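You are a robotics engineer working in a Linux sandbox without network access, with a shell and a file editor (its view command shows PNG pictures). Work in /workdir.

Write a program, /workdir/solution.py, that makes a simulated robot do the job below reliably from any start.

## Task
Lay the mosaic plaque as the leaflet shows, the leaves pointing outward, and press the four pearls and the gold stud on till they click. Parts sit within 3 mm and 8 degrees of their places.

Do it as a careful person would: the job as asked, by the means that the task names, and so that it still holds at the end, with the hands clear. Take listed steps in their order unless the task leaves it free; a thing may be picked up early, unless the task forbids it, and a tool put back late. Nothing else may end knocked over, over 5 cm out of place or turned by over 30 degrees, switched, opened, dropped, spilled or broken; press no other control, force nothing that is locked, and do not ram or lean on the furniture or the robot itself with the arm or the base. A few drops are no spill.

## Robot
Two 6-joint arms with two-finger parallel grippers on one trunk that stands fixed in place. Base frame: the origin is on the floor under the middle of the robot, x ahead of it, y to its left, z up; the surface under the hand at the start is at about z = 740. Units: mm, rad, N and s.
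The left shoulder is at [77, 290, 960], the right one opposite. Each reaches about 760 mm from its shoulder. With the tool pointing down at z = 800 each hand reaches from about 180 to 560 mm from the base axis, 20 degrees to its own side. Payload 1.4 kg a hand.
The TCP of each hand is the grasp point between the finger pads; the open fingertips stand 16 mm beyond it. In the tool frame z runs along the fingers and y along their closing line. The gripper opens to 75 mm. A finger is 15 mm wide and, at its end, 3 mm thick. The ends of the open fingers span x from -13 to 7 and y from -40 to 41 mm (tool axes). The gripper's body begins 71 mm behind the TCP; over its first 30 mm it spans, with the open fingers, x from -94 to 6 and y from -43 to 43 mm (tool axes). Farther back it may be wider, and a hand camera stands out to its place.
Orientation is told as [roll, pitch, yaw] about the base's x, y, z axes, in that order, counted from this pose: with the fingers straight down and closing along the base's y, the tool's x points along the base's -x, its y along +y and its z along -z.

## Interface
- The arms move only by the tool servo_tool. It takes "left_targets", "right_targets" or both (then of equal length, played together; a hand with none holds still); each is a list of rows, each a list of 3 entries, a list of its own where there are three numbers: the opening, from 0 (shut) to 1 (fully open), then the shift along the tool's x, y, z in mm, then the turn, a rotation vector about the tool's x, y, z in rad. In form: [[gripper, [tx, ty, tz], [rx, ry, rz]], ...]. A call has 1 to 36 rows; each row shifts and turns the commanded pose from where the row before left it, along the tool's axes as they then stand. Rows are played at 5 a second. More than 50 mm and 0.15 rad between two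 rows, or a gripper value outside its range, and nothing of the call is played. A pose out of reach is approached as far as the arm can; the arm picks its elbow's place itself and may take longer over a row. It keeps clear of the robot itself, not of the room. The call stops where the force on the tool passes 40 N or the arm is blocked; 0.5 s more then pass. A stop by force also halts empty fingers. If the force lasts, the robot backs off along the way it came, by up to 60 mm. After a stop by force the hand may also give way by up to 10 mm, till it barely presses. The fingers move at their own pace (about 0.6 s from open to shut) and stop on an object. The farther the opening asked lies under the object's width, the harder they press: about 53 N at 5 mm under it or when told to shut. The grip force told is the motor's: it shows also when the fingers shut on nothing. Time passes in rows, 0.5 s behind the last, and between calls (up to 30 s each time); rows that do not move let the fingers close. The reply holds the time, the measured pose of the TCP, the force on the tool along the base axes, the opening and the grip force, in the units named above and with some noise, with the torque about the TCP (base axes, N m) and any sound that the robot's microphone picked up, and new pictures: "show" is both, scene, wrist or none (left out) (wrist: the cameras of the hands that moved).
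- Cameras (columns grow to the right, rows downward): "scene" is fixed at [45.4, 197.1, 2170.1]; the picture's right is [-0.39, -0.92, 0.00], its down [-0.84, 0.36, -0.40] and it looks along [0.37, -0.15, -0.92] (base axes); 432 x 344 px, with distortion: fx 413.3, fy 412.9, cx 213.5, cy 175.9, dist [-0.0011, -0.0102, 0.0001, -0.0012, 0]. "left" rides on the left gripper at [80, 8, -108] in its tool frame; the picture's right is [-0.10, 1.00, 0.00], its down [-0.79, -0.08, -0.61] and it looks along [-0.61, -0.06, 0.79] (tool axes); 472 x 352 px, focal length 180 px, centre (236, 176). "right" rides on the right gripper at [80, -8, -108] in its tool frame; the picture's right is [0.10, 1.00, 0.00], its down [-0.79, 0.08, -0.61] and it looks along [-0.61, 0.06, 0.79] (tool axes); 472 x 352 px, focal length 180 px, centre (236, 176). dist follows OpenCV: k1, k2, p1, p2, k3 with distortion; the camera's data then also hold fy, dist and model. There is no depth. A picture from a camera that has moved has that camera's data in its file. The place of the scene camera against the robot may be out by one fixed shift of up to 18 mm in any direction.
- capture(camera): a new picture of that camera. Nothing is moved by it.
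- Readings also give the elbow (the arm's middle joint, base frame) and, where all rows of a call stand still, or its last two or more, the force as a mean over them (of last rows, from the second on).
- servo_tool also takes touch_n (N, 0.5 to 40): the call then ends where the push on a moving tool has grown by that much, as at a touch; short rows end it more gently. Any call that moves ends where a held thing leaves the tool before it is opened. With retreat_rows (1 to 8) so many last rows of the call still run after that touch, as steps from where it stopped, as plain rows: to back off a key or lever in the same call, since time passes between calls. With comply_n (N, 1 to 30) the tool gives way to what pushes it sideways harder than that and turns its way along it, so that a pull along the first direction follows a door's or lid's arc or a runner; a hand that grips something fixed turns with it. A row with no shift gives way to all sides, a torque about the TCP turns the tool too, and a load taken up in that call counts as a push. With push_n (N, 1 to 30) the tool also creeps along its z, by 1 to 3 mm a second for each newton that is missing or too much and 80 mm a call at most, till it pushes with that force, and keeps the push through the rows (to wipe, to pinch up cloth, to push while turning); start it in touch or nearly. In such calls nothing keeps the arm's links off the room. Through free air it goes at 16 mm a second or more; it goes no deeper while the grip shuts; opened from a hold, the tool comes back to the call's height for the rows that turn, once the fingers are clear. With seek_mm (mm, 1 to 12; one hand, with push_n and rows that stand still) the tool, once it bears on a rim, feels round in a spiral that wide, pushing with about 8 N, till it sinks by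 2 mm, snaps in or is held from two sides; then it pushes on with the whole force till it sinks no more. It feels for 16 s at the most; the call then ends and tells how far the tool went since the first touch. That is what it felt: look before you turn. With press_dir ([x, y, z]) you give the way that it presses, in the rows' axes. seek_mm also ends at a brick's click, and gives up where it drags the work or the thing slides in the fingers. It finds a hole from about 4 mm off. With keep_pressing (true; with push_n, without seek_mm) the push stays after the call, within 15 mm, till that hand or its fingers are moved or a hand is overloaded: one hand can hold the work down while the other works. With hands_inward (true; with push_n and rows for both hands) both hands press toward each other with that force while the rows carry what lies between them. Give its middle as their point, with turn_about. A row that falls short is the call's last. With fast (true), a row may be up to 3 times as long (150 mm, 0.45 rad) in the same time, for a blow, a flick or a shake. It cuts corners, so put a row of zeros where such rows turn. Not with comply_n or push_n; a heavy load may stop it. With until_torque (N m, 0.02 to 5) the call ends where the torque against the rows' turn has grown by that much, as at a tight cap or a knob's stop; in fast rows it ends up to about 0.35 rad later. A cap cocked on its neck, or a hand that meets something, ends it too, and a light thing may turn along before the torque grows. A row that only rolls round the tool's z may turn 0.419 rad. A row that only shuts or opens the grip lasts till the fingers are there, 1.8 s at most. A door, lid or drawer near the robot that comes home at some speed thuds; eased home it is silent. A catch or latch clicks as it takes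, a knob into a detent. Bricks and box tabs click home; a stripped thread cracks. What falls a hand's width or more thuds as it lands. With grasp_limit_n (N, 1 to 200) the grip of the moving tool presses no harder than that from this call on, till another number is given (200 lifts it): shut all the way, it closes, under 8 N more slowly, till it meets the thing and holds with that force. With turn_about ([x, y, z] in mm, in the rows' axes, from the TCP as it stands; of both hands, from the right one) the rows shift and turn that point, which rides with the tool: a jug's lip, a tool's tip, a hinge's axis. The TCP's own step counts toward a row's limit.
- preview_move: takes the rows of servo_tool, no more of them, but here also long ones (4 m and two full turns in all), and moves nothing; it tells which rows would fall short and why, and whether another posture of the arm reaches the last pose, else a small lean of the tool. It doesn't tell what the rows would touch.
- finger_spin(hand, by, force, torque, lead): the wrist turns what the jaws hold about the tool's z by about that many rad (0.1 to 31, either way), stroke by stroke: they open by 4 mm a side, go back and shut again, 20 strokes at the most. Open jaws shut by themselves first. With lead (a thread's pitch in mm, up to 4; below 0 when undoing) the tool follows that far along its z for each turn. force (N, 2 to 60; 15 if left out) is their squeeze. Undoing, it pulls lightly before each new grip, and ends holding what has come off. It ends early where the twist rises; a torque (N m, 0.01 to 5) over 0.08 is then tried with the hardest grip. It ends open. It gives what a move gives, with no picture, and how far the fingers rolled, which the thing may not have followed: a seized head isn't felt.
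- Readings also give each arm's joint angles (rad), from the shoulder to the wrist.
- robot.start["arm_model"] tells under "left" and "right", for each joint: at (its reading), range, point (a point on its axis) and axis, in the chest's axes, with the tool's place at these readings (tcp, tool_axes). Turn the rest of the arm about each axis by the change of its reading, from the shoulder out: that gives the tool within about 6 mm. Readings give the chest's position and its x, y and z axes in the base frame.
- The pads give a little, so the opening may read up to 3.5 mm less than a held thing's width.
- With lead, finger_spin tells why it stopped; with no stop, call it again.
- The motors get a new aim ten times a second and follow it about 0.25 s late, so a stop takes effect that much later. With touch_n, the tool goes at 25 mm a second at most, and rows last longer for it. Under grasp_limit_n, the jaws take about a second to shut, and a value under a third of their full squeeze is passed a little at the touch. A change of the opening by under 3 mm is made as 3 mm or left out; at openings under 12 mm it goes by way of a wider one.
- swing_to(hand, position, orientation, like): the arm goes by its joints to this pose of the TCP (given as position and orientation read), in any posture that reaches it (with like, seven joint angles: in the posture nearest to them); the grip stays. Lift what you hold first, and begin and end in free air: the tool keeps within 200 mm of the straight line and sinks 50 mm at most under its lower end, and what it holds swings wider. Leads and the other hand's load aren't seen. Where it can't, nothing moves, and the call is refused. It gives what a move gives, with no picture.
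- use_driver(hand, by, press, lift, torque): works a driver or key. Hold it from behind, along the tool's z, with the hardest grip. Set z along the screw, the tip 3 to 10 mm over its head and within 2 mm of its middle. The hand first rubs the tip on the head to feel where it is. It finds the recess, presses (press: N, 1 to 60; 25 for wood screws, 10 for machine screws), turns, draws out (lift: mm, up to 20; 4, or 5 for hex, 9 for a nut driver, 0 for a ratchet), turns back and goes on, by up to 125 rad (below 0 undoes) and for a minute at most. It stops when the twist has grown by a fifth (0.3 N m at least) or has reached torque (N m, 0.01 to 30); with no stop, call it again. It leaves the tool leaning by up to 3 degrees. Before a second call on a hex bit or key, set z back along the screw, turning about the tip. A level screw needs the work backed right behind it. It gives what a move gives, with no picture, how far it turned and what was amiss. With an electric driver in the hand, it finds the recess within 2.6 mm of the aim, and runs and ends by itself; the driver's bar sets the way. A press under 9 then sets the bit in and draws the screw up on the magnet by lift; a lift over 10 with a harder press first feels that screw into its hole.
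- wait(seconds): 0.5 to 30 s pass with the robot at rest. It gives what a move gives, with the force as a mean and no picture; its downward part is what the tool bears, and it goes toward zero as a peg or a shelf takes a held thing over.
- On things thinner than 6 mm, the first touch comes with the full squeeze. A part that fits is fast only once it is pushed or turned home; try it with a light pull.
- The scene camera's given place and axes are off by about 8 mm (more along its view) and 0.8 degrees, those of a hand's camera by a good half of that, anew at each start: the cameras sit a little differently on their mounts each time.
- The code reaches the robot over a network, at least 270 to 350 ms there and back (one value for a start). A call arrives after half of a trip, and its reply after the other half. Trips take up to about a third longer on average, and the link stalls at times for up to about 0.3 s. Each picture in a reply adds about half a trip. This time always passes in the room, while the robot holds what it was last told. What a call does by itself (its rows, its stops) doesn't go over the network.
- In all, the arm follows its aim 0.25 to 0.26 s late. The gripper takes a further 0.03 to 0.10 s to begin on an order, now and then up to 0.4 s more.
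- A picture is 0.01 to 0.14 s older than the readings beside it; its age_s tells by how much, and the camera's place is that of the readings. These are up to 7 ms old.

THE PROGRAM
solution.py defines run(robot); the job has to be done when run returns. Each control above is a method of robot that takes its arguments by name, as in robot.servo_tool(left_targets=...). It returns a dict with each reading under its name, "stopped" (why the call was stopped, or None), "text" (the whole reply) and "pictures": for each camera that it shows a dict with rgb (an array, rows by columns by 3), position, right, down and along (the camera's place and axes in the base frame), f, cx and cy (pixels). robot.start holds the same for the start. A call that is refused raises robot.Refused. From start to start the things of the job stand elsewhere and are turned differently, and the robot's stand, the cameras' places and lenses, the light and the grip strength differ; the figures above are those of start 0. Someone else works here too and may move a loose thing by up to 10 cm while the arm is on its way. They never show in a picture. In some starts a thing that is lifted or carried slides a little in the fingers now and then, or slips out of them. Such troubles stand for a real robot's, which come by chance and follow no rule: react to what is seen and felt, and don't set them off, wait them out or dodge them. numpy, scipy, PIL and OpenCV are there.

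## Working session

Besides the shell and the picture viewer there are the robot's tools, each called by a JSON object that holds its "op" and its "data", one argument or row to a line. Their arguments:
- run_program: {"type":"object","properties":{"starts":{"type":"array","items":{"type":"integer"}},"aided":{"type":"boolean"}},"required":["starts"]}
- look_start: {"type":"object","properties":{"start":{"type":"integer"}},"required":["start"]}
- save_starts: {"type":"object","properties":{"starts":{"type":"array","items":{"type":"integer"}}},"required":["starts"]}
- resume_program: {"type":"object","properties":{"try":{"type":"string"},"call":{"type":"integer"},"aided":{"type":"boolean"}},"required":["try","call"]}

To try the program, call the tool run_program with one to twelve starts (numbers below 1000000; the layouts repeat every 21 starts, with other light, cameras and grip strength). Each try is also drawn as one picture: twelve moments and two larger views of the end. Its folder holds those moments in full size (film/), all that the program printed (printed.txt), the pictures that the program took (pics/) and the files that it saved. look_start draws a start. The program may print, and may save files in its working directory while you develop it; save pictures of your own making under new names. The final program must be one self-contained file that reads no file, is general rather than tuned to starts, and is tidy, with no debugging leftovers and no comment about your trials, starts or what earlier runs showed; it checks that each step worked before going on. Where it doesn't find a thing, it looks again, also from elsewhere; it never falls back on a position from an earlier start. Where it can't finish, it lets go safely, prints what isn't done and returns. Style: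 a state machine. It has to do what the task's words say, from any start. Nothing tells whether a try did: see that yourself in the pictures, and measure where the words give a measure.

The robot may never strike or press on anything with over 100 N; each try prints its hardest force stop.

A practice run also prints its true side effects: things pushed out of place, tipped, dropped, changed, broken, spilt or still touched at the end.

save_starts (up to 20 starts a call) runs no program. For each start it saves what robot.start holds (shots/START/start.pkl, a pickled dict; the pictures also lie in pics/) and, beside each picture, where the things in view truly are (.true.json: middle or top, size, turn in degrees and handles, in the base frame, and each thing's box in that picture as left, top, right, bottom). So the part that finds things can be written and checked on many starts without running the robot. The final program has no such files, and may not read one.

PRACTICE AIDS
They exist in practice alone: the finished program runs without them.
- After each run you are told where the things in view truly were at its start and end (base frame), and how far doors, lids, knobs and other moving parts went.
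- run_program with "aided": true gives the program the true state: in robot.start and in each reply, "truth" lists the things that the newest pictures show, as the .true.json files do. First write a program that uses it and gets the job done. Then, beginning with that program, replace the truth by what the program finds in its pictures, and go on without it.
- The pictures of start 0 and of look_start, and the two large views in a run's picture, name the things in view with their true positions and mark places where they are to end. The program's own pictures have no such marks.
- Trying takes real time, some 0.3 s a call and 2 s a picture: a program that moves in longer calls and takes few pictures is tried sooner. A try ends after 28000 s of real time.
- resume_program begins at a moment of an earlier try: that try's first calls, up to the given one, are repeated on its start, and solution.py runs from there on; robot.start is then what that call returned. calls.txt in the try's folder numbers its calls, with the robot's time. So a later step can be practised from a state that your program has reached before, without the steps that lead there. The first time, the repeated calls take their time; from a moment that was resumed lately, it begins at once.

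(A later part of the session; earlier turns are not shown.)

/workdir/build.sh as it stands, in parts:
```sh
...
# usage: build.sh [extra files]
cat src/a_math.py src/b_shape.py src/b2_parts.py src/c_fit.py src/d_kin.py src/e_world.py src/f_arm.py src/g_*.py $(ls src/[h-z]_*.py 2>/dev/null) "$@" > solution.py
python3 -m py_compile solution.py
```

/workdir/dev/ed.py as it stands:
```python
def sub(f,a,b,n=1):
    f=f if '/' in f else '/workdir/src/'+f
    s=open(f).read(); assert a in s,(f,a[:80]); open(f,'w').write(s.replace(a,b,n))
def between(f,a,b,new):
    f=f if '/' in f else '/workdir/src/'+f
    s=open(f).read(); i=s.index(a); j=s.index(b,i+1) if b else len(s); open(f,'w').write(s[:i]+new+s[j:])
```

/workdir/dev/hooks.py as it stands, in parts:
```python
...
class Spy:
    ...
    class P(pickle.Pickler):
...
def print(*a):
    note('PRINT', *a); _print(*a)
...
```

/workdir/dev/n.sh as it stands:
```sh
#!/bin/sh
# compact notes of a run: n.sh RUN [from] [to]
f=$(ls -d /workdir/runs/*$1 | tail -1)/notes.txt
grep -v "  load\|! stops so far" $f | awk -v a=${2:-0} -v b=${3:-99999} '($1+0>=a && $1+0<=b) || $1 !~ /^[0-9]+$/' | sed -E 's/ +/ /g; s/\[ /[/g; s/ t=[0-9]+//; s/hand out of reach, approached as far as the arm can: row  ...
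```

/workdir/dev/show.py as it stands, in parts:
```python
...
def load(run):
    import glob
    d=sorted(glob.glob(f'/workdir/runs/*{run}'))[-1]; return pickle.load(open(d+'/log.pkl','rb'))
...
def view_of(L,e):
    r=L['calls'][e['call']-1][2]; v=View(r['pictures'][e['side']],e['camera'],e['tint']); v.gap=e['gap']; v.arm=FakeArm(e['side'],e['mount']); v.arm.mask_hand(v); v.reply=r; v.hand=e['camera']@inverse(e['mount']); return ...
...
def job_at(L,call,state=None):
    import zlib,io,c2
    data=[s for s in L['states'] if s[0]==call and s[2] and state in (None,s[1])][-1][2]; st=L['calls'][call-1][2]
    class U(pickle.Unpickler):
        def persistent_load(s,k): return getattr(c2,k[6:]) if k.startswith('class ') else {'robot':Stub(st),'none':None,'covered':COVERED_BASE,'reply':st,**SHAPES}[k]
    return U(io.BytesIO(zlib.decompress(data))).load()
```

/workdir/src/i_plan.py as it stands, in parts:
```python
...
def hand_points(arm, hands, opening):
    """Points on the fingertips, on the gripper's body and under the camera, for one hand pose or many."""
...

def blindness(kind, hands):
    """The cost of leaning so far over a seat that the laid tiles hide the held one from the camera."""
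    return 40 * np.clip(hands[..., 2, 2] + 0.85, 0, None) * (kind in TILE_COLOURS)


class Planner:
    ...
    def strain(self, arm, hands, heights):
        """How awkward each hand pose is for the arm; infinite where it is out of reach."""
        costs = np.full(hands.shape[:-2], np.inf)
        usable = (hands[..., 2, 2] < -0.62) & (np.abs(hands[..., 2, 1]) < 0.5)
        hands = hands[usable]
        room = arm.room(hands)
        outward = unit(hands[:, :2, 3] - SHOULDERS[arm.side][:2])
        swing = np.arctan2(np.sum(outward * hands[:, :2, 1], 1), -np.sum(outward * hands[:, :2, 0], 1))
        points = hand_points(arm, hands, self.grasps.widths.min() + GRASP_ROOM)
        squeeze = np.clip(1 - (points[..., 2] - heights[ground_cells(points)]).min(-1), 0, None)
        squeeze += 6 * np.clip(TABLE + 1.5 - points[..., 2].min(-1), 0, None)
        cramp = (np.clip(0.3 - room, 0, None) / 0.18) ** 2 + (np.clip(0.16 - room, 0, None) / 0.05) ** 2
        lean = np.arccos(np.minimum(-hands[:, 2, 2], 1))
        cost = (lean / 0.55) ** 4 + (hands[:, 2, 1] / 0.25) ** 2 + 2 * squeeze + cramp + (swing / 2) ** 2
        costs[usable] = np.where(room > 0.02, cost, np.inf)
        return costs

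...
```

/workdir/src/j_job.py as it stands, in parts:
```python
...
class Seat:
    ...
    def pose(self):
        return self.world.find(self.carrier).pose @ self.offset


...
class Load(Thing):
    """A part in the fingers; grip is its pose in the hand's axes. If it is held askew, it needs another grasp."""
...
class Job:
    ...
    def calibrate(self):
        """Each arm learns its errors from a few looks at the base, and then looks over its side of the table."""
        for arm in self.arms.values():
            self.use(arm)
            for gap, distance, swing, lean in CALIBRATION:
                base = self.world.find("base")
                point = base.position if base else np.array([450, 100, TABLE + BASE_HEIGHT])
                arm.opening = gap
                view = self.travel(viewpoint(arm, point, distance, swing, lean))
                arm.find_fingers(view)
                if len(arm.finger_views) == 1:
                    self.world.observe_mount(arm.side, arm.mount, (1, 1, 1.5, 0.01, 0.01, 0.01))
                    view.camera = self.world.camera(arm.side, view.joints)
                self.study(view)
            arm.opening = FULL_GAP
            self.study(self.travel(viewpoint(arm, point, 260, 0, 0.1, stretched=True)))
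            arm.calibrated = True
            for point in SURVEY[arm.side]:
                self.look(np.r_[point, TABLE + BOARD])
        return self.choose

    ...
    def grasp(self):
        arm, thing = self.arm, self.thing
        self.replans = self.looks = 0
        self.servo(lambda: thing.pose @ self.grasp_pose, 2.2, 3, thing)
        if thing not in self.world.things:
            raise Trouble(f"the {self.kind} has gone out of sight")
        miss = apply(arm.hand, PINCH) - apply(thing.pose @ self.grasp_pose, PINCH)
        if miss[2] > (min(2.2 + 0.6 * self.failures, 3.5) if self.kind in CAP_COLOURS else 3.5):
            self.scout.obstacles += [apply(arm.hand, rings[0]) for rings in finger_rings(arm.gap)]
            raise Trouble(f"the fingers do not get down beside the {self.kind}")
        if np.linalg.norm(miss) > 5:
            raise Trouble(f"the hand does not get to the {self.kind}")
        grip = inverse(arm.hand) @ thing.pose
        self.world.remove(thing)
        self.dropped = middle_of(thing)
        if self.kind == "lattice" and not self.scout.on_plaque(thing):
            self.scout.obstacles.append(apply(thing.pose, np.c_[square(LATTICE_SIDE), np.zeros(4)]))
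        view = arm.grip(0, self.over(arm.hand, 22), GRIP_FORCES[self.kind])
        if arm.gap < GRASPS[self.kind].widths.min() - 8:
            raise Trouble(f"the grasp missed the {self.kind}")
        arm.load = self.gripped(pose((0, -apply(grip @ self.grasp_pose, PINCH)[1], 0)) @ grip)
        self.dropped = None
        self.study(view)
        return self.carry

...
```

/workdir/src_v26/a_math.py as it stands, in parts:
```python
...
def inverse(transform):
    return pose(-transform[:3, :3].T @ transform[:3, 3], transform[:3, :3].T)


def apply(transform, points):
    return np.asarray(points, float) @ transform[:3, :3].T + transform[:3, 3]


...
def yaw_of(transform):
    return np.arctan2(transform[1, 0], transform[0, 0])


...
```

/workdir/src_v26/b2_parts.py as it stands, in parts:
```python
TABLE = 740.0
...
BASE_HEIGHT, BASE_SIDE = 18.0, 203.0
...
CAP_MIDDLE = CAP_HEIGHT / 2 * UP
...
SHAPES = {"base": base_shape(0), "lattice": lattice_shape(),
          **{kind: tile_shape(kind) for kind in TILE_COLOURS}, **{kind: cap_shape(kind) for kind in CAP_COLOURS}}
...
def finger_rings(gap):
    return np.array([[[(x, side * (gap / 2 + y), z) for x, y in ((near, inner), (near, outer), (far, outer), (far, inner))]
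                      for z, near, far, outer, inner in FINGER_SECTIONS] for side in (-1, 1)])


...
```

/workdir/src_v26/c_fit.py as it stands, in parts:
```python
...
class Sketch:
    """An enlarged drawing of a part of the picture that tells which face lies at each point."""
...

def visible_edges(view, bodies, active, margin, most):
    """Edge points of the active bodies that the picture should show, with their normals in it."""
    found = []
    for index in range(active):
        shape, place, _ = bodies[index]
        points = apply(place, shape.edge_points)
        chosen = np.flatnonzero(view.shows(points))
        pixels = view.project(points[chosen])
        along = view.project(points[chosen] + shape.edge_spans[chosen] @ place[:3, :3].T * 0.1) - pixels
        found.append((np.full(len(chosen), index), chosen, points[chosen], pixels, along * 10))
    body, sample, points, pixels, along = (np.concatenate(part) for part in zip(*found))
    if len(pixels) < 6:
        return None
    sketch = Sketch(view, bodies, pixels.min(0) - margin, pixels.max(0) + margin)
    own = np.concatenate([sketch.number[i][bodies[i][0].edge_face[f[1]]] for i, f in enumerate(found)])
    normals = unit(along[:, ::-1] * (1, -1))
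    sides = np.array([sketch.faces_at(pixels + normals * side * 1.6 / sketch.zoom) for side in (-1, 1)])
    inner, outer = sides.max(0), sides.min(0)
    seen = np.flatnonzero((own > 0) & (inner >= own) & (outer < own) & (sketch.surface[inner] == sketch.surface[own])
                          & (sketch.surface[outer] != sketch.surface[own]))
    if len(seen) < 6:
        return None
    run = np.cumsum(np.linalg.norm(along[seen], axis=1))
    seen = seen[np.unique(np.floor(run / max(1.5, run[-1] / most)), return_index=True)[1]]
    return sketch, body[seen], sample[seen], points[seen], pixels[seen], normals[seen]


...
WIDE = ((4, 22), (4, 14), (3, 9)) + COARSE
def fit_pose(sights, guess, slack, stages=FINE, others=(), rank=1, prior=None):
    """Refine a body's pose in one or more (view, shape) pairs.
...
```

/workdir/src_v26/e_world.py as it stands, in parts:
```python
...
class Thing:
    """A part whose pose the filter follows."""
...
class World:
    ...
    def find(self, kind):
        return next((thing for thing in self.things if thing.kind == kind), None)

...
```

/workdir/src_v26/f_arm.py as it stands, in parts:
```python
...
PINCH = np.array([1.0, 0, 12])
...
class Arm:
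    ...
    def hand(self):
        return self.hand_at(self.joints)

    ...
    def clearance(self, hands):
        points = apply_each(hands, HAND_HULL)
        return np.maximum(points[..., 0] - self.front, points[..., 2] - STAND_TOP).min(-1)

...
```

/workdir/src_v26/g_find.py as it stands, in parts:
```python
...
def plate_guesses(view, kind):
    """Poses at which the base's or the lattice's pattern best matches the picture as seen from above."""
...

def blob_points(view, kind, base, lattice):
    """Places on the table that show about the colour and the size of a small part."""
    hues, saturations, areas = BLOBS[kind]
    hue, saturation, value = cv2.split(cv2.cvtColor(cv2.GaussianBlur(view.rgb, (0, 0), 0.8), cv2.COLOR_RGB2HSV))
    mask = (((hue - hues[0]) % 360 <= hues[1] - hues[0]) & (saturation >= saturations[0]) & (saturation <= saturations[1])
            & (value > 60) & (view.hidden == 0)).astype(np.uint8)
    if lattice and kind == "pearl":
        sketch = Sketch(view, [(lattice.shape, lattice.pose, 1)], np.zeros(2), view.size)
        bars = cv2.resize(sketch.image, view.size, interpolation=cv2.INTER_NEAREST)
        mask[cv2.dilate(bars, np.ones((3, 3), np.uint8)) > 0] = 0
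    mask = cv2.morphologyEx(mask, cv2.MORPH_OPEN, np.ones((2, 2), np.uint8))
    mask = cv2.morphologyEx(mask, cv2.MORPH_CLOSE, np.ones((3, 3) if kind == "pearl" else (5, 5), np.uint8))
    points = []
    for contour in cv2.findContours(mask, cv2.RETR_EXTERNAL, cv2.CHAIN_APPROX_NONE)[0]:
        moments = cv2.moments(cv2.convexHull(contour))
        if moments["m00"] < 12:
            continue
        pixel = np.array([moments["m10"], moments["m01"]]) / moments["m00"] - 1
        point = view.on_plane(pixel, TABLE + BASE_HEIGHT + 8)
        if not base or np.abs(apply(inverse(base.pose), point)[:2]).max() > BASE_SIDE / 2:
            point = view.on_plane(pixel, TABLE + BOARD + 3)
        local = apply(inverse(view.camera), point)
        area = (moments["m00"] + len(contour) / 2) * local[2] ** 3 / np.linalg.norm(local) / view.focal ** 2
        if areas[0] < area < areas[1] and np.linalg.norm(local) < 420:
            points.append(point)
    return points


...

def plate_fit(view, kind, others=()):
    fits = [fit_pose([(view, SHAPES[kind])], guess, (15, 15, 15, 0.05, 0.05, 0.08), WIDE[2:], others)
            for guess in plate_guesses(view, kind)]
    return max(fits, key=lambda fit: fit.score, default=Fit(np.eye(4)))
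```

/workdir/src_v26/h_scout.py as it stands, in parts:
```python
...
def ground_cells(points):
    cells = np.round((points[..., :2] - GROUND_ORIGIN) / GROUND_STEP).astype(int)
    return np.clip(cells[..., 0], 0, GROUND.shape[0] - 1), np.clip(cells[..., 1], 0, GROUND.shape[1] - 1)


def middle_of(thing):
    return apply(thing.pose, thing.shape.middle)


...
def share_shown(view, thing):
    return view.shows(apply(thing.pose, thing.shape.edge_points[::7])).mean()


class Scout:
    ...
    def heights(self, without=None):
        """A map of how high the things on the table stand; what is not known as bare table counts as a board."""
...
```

```bash
cd /workdir && python3 - <<'E'
import glob,re,numpy as np
for d in sorted(glob.glob('runs/02[1-7]_*')):
    try: lines=open(d+'/notes.txt').read().split('\n')
    except: continue
    out=[];kind=None;st=None
    for l in lines:
        m=re.match(r'(\d+) > (\w+) \w (\w+)',l)
        if m: st,kind=m.group(2),m.group(3)
        m=re.match(r'(\d+) +load ([\d.]+) \[(.*)\]',l)
        if m:
            x=np.array(m.group(3).split(),float)
            if st in('grasp','carry') and (np.linalg.norm(x[:3])>3.2 or np.abs(x[3:]).max()>9): out.append('%s %s %s %s'%(m.group(1),kind,st,np.round(x).astype(int)))
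    if out: print(d[5:],len(out),' | '.join(out[:4]))
E
grep -h "heard" runs/02[1-5]_*/notes.txt | sed 's/^[0-9]* //' | cut -c1-80 | sort | uniq -c | sort -rn | head
```

```text
024_start22 4 106 stud grasp [-1 -6  1 -6  1  0] | 107 stud carry [-1 -6  1 -6  1  0] | 134 stud grasp [  3   0  -4   0 -12   0] | 149 stud grasp [ 1  0 -4  0 -8  0]
024_start33 2 62 stud grasp [ 2 -3 -6 -3 -2  0] | 63 stud carry [ 2 -3 -6 -3 -2  0]
025_start24 1 299 stud grasp [ 3  0 -7  0 -9  0]
025_start25 2 219 clover grasp [-1  1 -3  0  0  0] | 220 clover carry [-1  1 -3  0  0  0]
025_start27 1 273 leaf grasp [ 1  0  0  1 -1 11]
025_start29 2 275 leaf grasp [  2  -1  -1  -1  -1 -12] | 277 leaf carry [  2  -1  -1  -1   0 -12]
025_start31 2 30 lattice grasp [-2 -2 -2  0  0  0] | 31 lattice carry [-2 -2 -2  0  0  0]
025_start32 4 149 leaf grasp [ 4  0 -2  0 -1  0] | 151 leaf carry [ 4  0 -3  0 -1  0] | 186 leaf grasp [ 1  0  1 -2  0 15] | 187 leaf carry [ 2  0  1 -2  1 15]
025_start36 1 216 clover carry [ 0  0 -4  1 -1  0]
025_start38 2 30 lattice grasp [ 2 -2  2  0  0  0] | 147 leaf carry [ 1  0 -4 -1  2  0]
025_start40 2 94 pegged grasp [ 1  0 -6 -1  0  1] | 96 pegged carry [ 1  0 -5  0  0  1]
025_start43 1 94 daisy carry [-2 -1 -3 -1  0  0]
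026_start0 2 228 leaf carry [-1  1  4  5 -2  1] | 238 leaf grasp [-1  1 -1  1  0 15]
026_start14 2 158 pearl grasp [1 2 4 1 0 0] | 159 pearl carry [1 2 4 1 0 0]
026_start18 1 164 leaf grasp [ 1  0 -3  0 -1  3]
026_start2 1 276 leaf grasp [ 7  1 -3  0 -1 21]
026_start22 3 220 pearl carry [ 2 -1  4  2  1  0] | 367 daisy grasp [-2 -1 -3  0  0  0] | 368 daisy carry [-2 -1 -3  0  1  0]
026_start5 2 159 leaf grasp [-1  0 -3  0  0  0] | 250 clover carry [ 0  0 -3  3  2  0]
026_start9 2 142 daisy grasp [-2  1 -3  0  0  0] | 144 daisy carry [-2  1 -3  0  1  0]
027_start22 2 398 daisy carry [ 1  4  2  3 -3 -1] | 510 stud grasp [  0   0   0   0 -11   0]
027_start5 2 233 leaf grasp [-2  0 -2 -1  1  0] | 235 leaf carry [-2  0 -3 -1  1  0]
027_start7 2 366 clover grasp [-2 -2 -2 -1  1 -1] | 367 clover carry [-2 -2 -3 -2  1 -1]
     95 ! heard: snap
      1 ! heard: snap stops so far: 1
```

```bash
cd /workdir/dev && W=330 ./n.sh 027_start22 34 345 | sed 's/review pearl/rv/g; s/PRINT grasp: the fingers do not get down beside the pearl/NODOWN/' | grep -v "^$" | grep -v "examin.[0-9]* {[0-9]* rv [^}]*}$"
```

```text
38 pearl: approa<38 {39 rv [448. 354. 756.] k0 m0.52 } grasp<39 carry<41 insert<42 {44 lower 0 [0.5 -0.1 1.3 -0.1]} press<44 {45 ! heard: snap} releas<46
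47 pearl: approa<47 {48 rv [454. 302. 756.] k0 m0.37 } grasp<48 carry<50 insert<51 {53 lower 0 [0.5 -0.1 1.6 0. ]} press<53 {54 ! heard: snap} releas<55
58 pearl: approa<58 {59 rv [448. 238. 756.] k0 m0.33 } grasp<59 carry<61 {62 DROP pearl share 0.43 [480. 221. 801.]} {64 PRINT carry: injected drop} recove<64
67 pearl: find_d<67
69 pearl: approa<69 {70 rv [442. 406. 756.] k0 m0.34 } grasp<70 carry<72 insert<73 {75 lower 0 [1.5 0.2 1.3 0.1]} press<75 {76 ! heard: snap} releas<77
78 pearl: approa<78 {79 rv [479. 209. 748.] k19 m0.47 } grasp<79 carry<81 set_do<81 {82 DROP pearl share 0.05 [479. 209. 774.]} {84 PRINT set_down: injected drop} recove<84
87 pearl: find_d<87
90 pearl: approa<90 {91 rv [476. 201. 748.] k9 m0.34 } grasp<91 carry<95 set_do<95 {96 DROP pearl share 0.57 [373. 49. 799.]} {98 PRINT set_down: injected drop} recove<98
101 pearl: find_d<101
110 pearl: approa<112 {113 rv [380. 25. 748.] k14 m0.54 } grasp<113 {116 NODOWN} recove<116
118 pearl: approa>119 {121 rv [380. 25. 748.] k14 m0.71 } grasp>121 {124 NODOWN} recove>124
126 pearl: approa>126 {128 rv [380. 24. 749.] k14 m0.74 } grasp>128 {131 NODOWN} recove>131
133 pearl: approa>133 {135 rv [380. 24. 749.] k14 m0.99 } grasp>135 {138 NODOWN} recove>138
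140 pearl: approa<141 {142 PRINT approach: the pearl is not where it was} recove<142
146 pearl: approa<147 {148 rv [378. 24. 749.] k14 m0.26 } grasp<148 {151 NODOWN} recove<151
153 pearl: approa>154 {155 rv [379. 24. 749.] k14 m0.31 } grasp>155 {158 NODOWN} recove>158 {159 ! right (row 1: the arm can't take that pose from this posture; short by 0.0 mm and 0.052 rad)} {159 PRINT recover: the right arm stopped: out of reach} recove>159
161 pearl: approa>161 {162 rv [379. 24. 749.] k14 m0.31 } {162 PRINT approach: the pearl is not where it was} recove>162
166 pearl: approa<167 {168 rv [376. 23. 751.] k14 m0.44 } grasp<168 carry<172 set_do<172
175 pearl: find_d<175
180 pearl: approa<180 {181 rv [298. 6. 748.] k3 m0.10 } grasp<181 carry<183 set_do<183
186 pearl: find_d<186
190 pearl: approa>190 {191 rv [301. 99. 748.] k0 m0.39 } grasp>191 carry>193 {194 DROP pearl share 0.87 [573. -12. 803.]} {196 PRINT carry: injected drop} recove>196
199 pearl: find_d>199
203 pearl: search>203
204 pearl: search>204
206 pearl: search<206
207 pearl: search<207
208 pearl: search<208
209 pearl: search<209
211 pearl: search<211
212 pearl: search<212
214 pearl: search>214
216 pearl: search<216
217 pearl: search<217
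218 pearl: search<218
219 pearl: search<219
221 pearl: search<221
222 pearl: search<222
223 pearl: search<223
224 pearl: search<224
229 pearl: approa>230 {232 rv [543. 13. 767.] k10 m0.51 } grasp>232 {235 NODOWN} recove>235
237 pearl: approa>237 {238 rv [543. 13. 767.] k10 m0.51 } grasp>238 {241 NODOWN} recove>241
243 pearl: approa>243 {245 rv [543. 13. 767.] k10 m0.44 } grasp>245 {248 PRINT grasp: the hand does not get to the pearl} recove>248
250 pearl: approa>250 {252 rv [543. 14. 767.] k10 m0.52 } grasp>252 {255 NODOWN} recove>255 {256 ! right (row 1: the arm can't take that pose from this posture; short by 0.0 mm and 0.052 rad)} {256 PRINT recover: the right arm stopped: out of reach} recove>256
258 pearl: approa>258 {260 rv [543. 13. 767.] k10 m0.77 } grasp>260 {263 NODOWN} recove>263
265 pearl: approa>265 {267 rv [543. 13. 767.] k10 m0.72 } grasp>267 {270 NODOWN} recove>270
272 pearl: approa>272 {274 rv [543. 13. 767.] k10 m0.96 } grasp>274 {277 NODOWN} recove>277
279 pearl: approa>279 {280 rv [543. 13. 767.] k10 m1.21 } grasp>280 {283 NODOWN} recove>283
285 pearl: approa>285 {287 rv [543. 13. 767.] k10 m1.13 } grasp>287 carry>291 set_do>291
294 pearl: find_d>294
296 pearl: approa>296 {297 rv [299. -1. 748.] k8 m0.12 } grasp>297 carry>299 set_do>299 {300 DROP pearl share 0.94 [301. -52. 774.]} {302 PRINT set_down: injected drop} recove>302
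305 pearl: find_d>305
312 pearl: approa>312 {314 rv [257. -11. 748.] k10 m0.38 } grasp>314 carry>316 set_do>316
320 pearl: find_d>320
325 pearl: approa>325 {326 rv [300. 94. 748.] k0 m0.32 } grasp>326 carry>328 {329 DROP pearl share 0.25 [301. 92. 800.]} {331 PRINT carry: injected drop} recove>331
334 pearl: find_d>334
342 pearl: approa>342 {343 rv [297. 90. 748.] k0 m0.32 } grasp>343 carry>345
```

```bash
cd /workdir/dev && python3 show.py 027_start22 113,116,124,131,151,170,232,235,241,263,283,290 3 400; cat > t96.py <<'E'
from show import *
L=load('027_start22')
for e in L['views']:
    if e['call'] in (116,124,131,138,151,158,171,235,241,255,263,270,277,283,290):
        v=view_of(L,e); P=min((P for k,P,_ in e['parts'] if k=='pearl'),key=lambda P:np.linalg.norm(P[:3,3]-v.hand[:3,3]))
        tips=apply(v.hand,finger_rings(v.gap)[:,0].reshape(-1,3)); m=apply(P,CAP_MIDDLE)
        print(e['call'],m,'pinch',apply(v.hand,PINCH)-m,'low',tips[:4,2].min().round(1),tips[4:,2].min().round(1),'lean %.0f'%np.degrees(np.arccos(-v.hand[2,2])),'hd %.0f'%np.degrees(yaw_of(v.hand)),np.round(v.reply[e['side']+'_ft_force']))
E
python3 t96.py
```

```text
116 [380.83  24.38 747.47] pinch [ 1.23 -2.48 13.  ] low 749.4 760.5 lean 27 hd 116 [-4.  1. 10.]
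124 [380.08  24.44 748.53] pinch [ 1.9   0.93 12.29] low 759.9 753.2 lean 12 hd -63 [-4. -3.  9.]
131 [380.26  24.41 748.65] pinch [ 1.65  1.4  10.18] low 748.9 760.1 lean 20 hd 121 [-3. -3.  8.]
138 [380.17  24.   748.89] pinch [2.54 1.02 9.28] low 759.9 747.8 lean 21 hd -60 [-1.  0.  6.]
151 [378.54  23.6  748.63] pinch [-1.45 -2.79  9.98] low 748.1 758.6 lean 23 hd 118 [-4. -2.  8.]
158 [378.51  23.57 748.74] pinch [3.57 1.72 9.81] low 748.5 760.2 lean 21 hd 123 [-1. -2.  5.]
171 [375.67  23.54 750.57] pinch [-0.73 -4.63  5.95] low 745.8 756.9 lean 23 hd 121 [-2.  1.  3.]
235 [542.92  13.24 767.  ] pinch [-0.44  1.79  6.95] low 772.4 765.5 lean 15 hd -42 [-1. -0.  4.]
241 [542.98  13.21 767.  ] pinch [0.32 0.8  6.65] low 771.8 765.5 lean 15 hd -42 [-1. -0.  3.]
255 [542.53  13.47 767.23] pinch [0.05 2.76 8.5 ] low 773.1 766.0 lean 30 hd -47 [-3. -3.  3.]
263 [542.58  13.45 767.13] pinch [-0.43  2.37  7.74] low 765.2 772.4 lean 28 hd 133 [-0. -1.  2.]
270 [542.64  13.45 767.12] pinch [-0.42  1.29  7.03] low 772.5 765.8 lean 15 hd -43 [0. 0. 2.]
277 [542.66  13.41 767.  ] pinch [0.02 1.16 7.47] low 765.2 771.6 lean 28 hd 134 [4. 3. 2.]
283 [542.63  13.43 767.01] pinch [-0.65  1.35  7.3 ] low 765.1 772.1 lean 23 hd 135 [-6. -5.  3.]
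290 [542.55  13.39 767.06] pinch [-0.66  1.58  6.03] low 771.8 765.3 lean 12 hd -41 [-1. -2.  2.]
```

View /workdir/v/a.png

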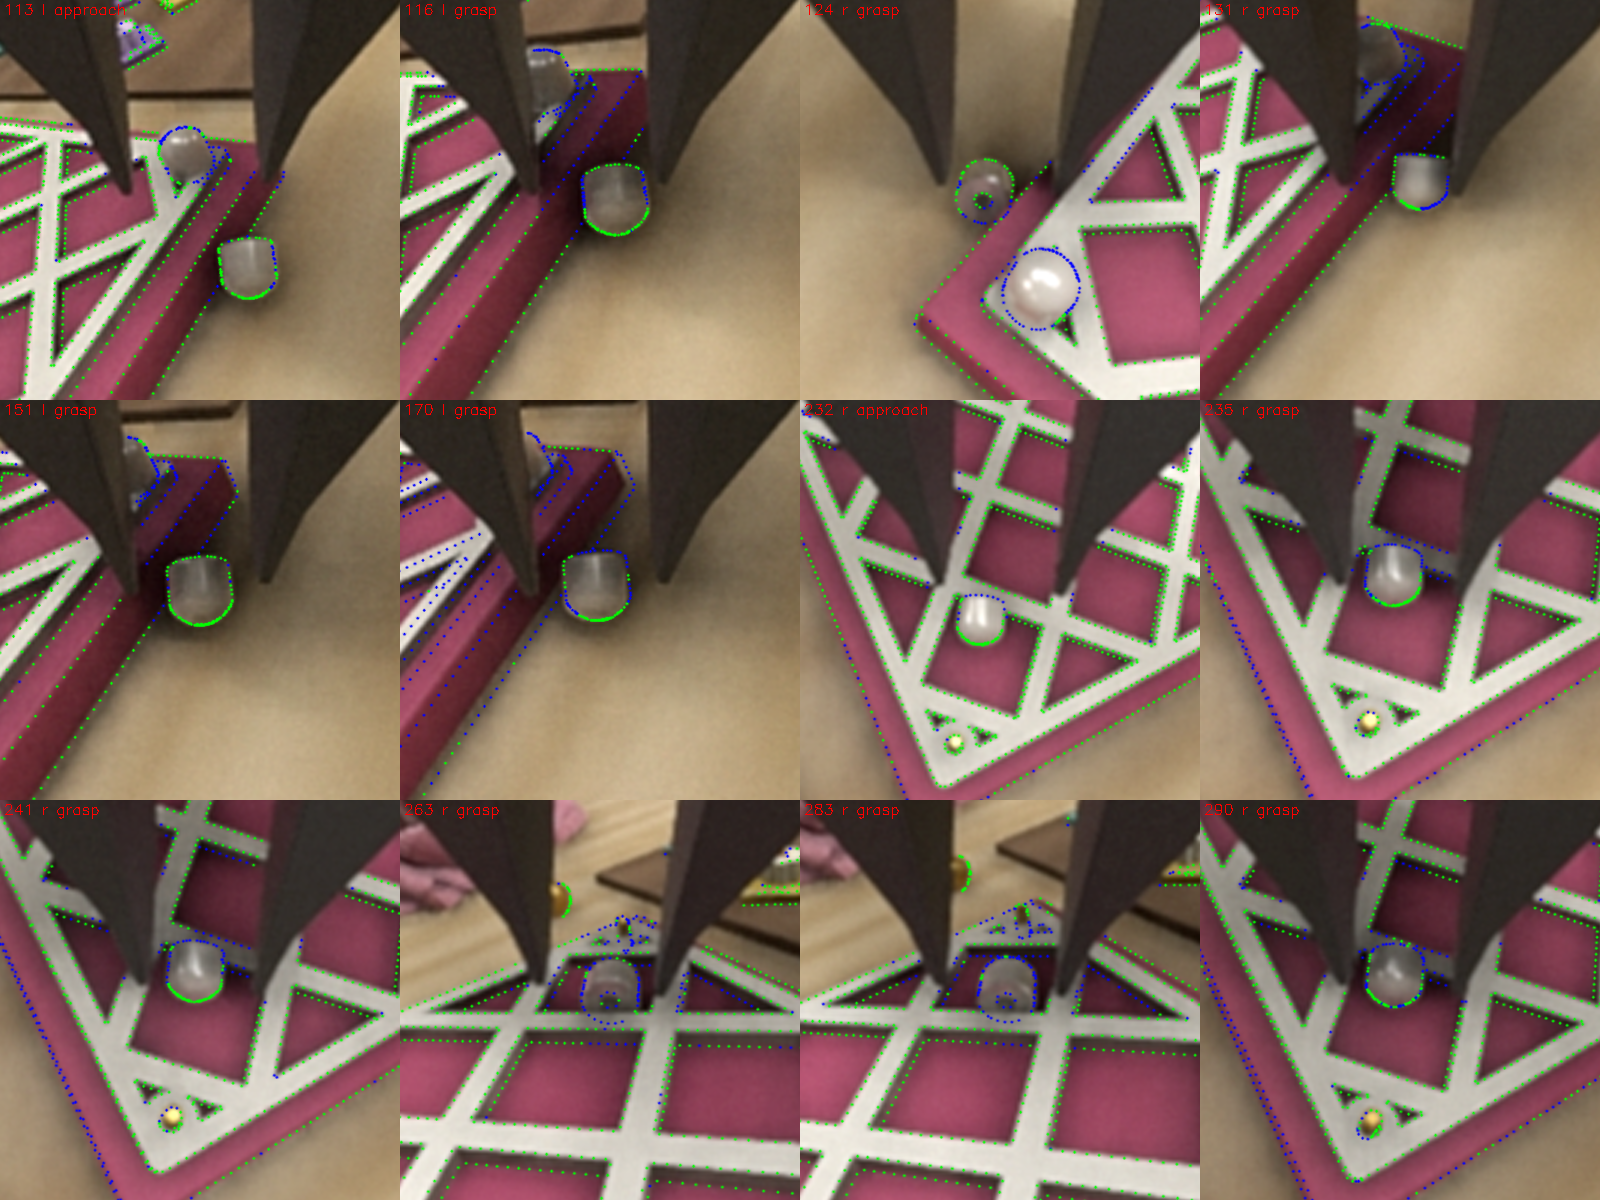

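```bash
cd /workdir/dev && cat > p1.py <<'E'
from ed import *
# planner clearance
sub('i_plan.py',"""        squeeze = np.clip(1 - (points[..., 2] - heights[ground_cells(points)]).min(-1), 0, None)
        squeeze += 6 * np.clip(TABLE + 1.5 - points[..., 2].min(-1), 0, None)
""","""        squeeze = np.clip(2.4 - clearance(points, heights), 0, None)
        squeeze += 2.5 * np.clip(squeeze - 4, 0, None) + 6 * np.clip(TABLE + 1.5 - points[..., 2].min(-1), 0, None)
""")
sub('i_plan.py',"def blindness(",'''def clearance(points, heights):
    return (points[..., 2] - heights[ground_cells(points)]).min(-1)


def blindness(''')
sub('j_job.py',"""            self.scout.obstacles += [apply(arm.hand, rings[0]) for rings in finger_rings(arm.gap)]
""","""            if clearance(hand_points(arm, arm.hand, arm.gap), self.scout.heights(thing)) > 4:
                self.scout.obstacles += [apply(arm.hand, rings[0]) for rings in finger_rings(arm.gap)]
""")
# masks
sub('c_fit.py',"def visible_edges(",'''def without(view, thing):
    """The view with the pixels hidden that a thing covers."""
    sketch = Sketch(view, [(thing.shape, thing.pose, 1)], np.zeros(2), view.size)
    covered = cv2.dilate(cv2.resize(sketch.image, view.size, interpolation=cv2.INTER_NEAREST), np.ones((3, 3), np.uint8))
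    view = copy.copy(view)
    view.hidden = view.hidden | (covered > 0)
    return view


def visible_edges(''')
sub('g_find.py',"""    hue, saturation, value = cv2.split(""","""    if lattice and kind == "pearl":
        view = without(view, lattice)
    hue, saturation, value = cv2.split(""")
between('g_find.py','''    if lattice and kind == "pearl":
        sketch''','    mask = cv2.morphologyEx(mask, cv2.MORPH_OPEN','')
sub('g_find.py',"""        if not base or np.abs(apply(inverse(base.pose), point)[:2]).max() > BASE_SIDE / 2:
            point""","""        on_base = over_base(base, point)
        if not on_base:
            point""")
sub('g_find.py',"if areas[0] < area < areas[1] and","if areas[0] / (1 + on_base) < area < areas[1] and")
sub('g_find.py',"def blob_points(",'''def over_base(base, point):
    return bool(base) and np.abs(apply(inverse(base.pose), point)[:2]).max() < BASE_SIDE / 2


def blob_points(''')
sub('g_find.py',"""def plate_fit(view, kind, others=()):
    fits = [fit_pose([(view, SHAPES[kind])], guess, (15, 15, 15, 0.05, 0.05, 0.08), WIDE[2:], others)
            for guess in plate_guesses(view, kind)]""","""def plate_fit(view, kind):
    if view.arm.load:
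        view = without(view, view.arm.load)
    fits = [fit_pose([(view, SHAPES[kind])], guess, (15, 15, 15, 0.05, 0.05, 0.08), WIDE[2:])
            for guess in plate_guesses(view, kind)]""")
sub('h_scout.py',"""        base = self.world.find("base")
        return bool(base) and np.abs(apply(inverse(base.pose), middle_of(thing))[:2]).max() < BASE_SIDE / 2
""","""        return over_base(self.world.find("base"), middle_of(thing))
""")
E
python3 p1.py; python3 t97.py c b; cat > t101.py <<'E'
from show import *
L=load('027_start14'); j=job_at(L,26,'choose'); ims=[];lab=[]
for e in L['views']:
    if e['call'] in (32,33,34,35,38,39,40,43,44,45):
        v=view_of(L,e); k,g,_=e['load']; v.arm.load=Load(k,g,40,False); v.arm.load.pose=v.hand@g
        f=plate_fit(v,'base'); print(e['call'],'%.2f'%f.score,f.count,f.pose[:3,3],np.degrees(yaw_of(f.pose)).round(1),'%.2f'%share_shown(v,Thing('base',f.pose)))
E
python3 t101.py; python3 t100.py | cut -c1-120
```

```text
139
026_start2 72 pearl l 11.6 [359. 343. 740.] 16 146 11.8 -> l 13.5 [359. 343. 740.] 16 146 11.8
025_start25 26 lattice l 9.4 [597. 345. 761.] 16 -132 2.3 -> l 19.5 [597. 345. 761.] 16 -132 2.3
025_start25 134 leaf l 4.7 [ 285. -199.  740.] 23 60 13.4 -> l 7.7 [ 285. -199.  740.] 23 60 13.4
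025_start31 26 lattice l 9.5 [546. 377. 761.] 8 -138 1.7 -> l 19.8 [546. 377. 761.] 8 -138 1.7
025_start31 157 leaf l 2.1 [297.  93. 740.] 0 -123 11.6 -> l 2.2 [297.  93. 740.] 8 -123 12.3
025_start31 158 leaf l 2.1 [297.  93. 740.] 0 -123 11.6 -> l 2.2 [297.  93. 740.] 8 -123 12.3
025_start31 175 clover r 2.6 [ 535. -124.  748.] 29 -136 13.7 -> r 2.8 [ 535. -124.  748.] 23 -136 13.4
025_start31 182 clover l 4.1 [ 279. -109.  740.] 0 137 11.6 -> l 6.9 [ 279. -109.  740.] 0 137 11.6
025_start31 196 clover r 6.2 [ 347. -279.  740.] 29 -90 13.7 -> r 9.0 [ 347. -279.  740.] 29 -90 13.7
025_start34 26 lattice l 9.8 [524. 400. 761.] 8 -136 1.7 -> l 20.2 [524. 400. 761.] 8 -136 1.7
025_start34 113 daisy l 4.3 [ 332. -164.  740.] 16 106 12.9 -> l 7.1 [ 332. -164.  740.] 16 106 12.9
025_start34 119 leaf l 3.5 [314. -81. 740.] 8 116 12.3 -> l 6.3 [314. -81. 740.] 8 116 12.3
025_start40 26 lattice l 9.5 [547. 384. 761.] 8 -136 1.7 -> l 19.6 [547. 384. 761.] 8 -136 1.7
025_start40 77 pearl l 23.7 [484. 376. 745.] 6 165 11.2 -> l 64.8 [484. 376. 745.] 6 165 11.2
025_start40 78 pearl l 17.1 [480. 375. 748.] 8 -166 11.2 -> l 41.9 [480. 375. 748.] 8 -166 11.2
025_start40 126 daisy l 4.8 [ 333. -181.  740.] 23 135 13.4 -> l 7.6 [ 333. -181.  740.] 23 135 13.4
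025_start40 149 leaf r 9.6 [ 466. -247.  748.] 12 177 12.6 -> r 5.7 [ 466. -247.  748.] 0 177 11.6
025_start40 212 clover r 9.1 [ 331. -262.  740.] 0 -148 11.6 -> r 12.1 [ 331. -262.  740.] 0 -148 11.6
025_start40 220 clover l 10.8 [243. -46. 740.] 12 -121 12.6 -> l 15.4 [243. -46. 740.] 12 -121 12.6
025_start40 239 stud r 10.1 [299.   6. 745.] 25 -88 2.9 -> r 11.6 [299.   6. 745.] 25 -88 2.9
025_start40 239 stud r 10.1 [299.   6. 745.] 25 -88 2.9 -> r 11.6 [299.   6. 745.] 25 -88 2.9
025_start40 240 stud l 14.6 [299.  10. 749.] 6 89 -2.1 -> l 15.1 [299.  10. 749.] 12 89 -0.2
025_start40 248 stud r 10.8 [298.   6. 745.] 26 -89 2.7 -> r 12.8 [298.   6. 745.] 26 -89 2.7
025_start40 248 stud r 10.8 [298.   6. 745.] 26 -89 2.7 -> r 12.8 [298.   6. 745.] 26 -89 2.7
025_start40 253 stud r 11.2 [298.   9. 745.] 25 -92 2.8 -> r 13.1 [298.   9. 745.] 19 -92 2.9
025_start40 260 stud l 2.7 [ 298. -100.  736.] 2 109 10.5 -> l 3.8 [ 298. -100.  736.] 18 64 11.8
025_start40 260 stud l 2.7 [ 298. -100.  736.] 2 109 10.5 -> l 3.8 [ 298. -100.  736.] 18 64 11.8
025_start27 26 lattice l 9.6 [552. 437. 761.] 16 -135 2.3 -> l 20.0 [552. 437. 761.] 16 -135 2.3
025_start27 53 pearl l 1.5 [438. 517. 749.] 0 -149 7.5 -> l 1.5 [438. 517. 749.] 8 -149 8.2
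025_start27 59 pearl l 1.5 [438. 517. 748.] 0 -160 7.5 -> l 1.5 [438. 517. 748.] 8 -148 8.2
025_start27 69 pearl l 3.4 [373. 320. 740.] 16 -121 11.8 -> l 4.4 [373. 320. 740.] 16 -121 11.8
025_start27 226 daisy l 4.5 [ 344. -176.  740.] 23 94 13.4 -> l 7.3 [ 344. -176.  740.] 23 94 13.4
025_start27 284 leaf r 13.4 [250.  11. 740.] 12 -116 12.6 -> r 16.2 [250.  11. 740.] 12 -116 12.6
32 0.64 116 [557.25  49.04 758.13] -9.3 0.55
33 0.97 138 [557.69  48.94 757.26] -9.5 0.96
34 0.94 181 [558.13  50.69 757.08] -9.4 0.66
35 1.00 220 [557.12  48.99 757.62] -9.6 0.85
38 0.96 154 [557.55  50.02 756.92] -9.4 0.96
39 0.94 188 [557.39  49.68 757.1 ] -9.6 0.66
40 0.99 213 [557.7   49.39 757.85] -9.6 0.87
43 0.95 149 [557.44  49.98 756.99] -9.5 0.96
44 0.93 186 [557.88  51.17 756.91] -9.4 0.66
45 0.99 218 [557.62  50.11 757.45] -9.5 0.86
027_start29 95 recover 193
027_start29 96 find_dropped 184 [402. 222. 766.] 0.29 n16 k0
027_start29 97 find_dropped 202 [401. 220. 766.] 0.32 n18 k0
027_start29 98 find_dropped 237
027_start29 104 search 178
027_start29 127 search 179
027_start29 128 search 218
027_start29 129 search 253 [402. 221. 766.] 0.60 n28 k7
027_start29 130 search 178
027_start29 133 search 277
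027_start29 150 search 178
027_start29 152 examine 157
027_start2 121 approach 261
027_start2 129 recover 283
027_start2 141 recover 201 [466. 186. 766.] 0.37 n24 k0
027_start2 142 find_dropped 193 [467. 185. 766.] 0.17 n40 k15
027_start2 143 find_dropped 183 [467. 184. 766.] 0.60 n39 k0
027_start2 144 find_dropped 270 [469. 186. 766.] 0.53 n20 k0
027_start2 161 release 204 [467. 185. 766.] 0.45 n23 k0
027_start2 167 examine 203 [473. 182. 766.] 0.39 n23 k0
027_start2 206 search 186 [467. 184. 766.] 0.51 n35 k4
027_start2 238 search 234 [467. 185. 766.] 0.50 n24 k0
027_start2 252 search 212 [466. 183. 766.] 0.52 n33 k0
027_start2 253 search 186 [466. 184. 766.] 0.64 n30 k0
```

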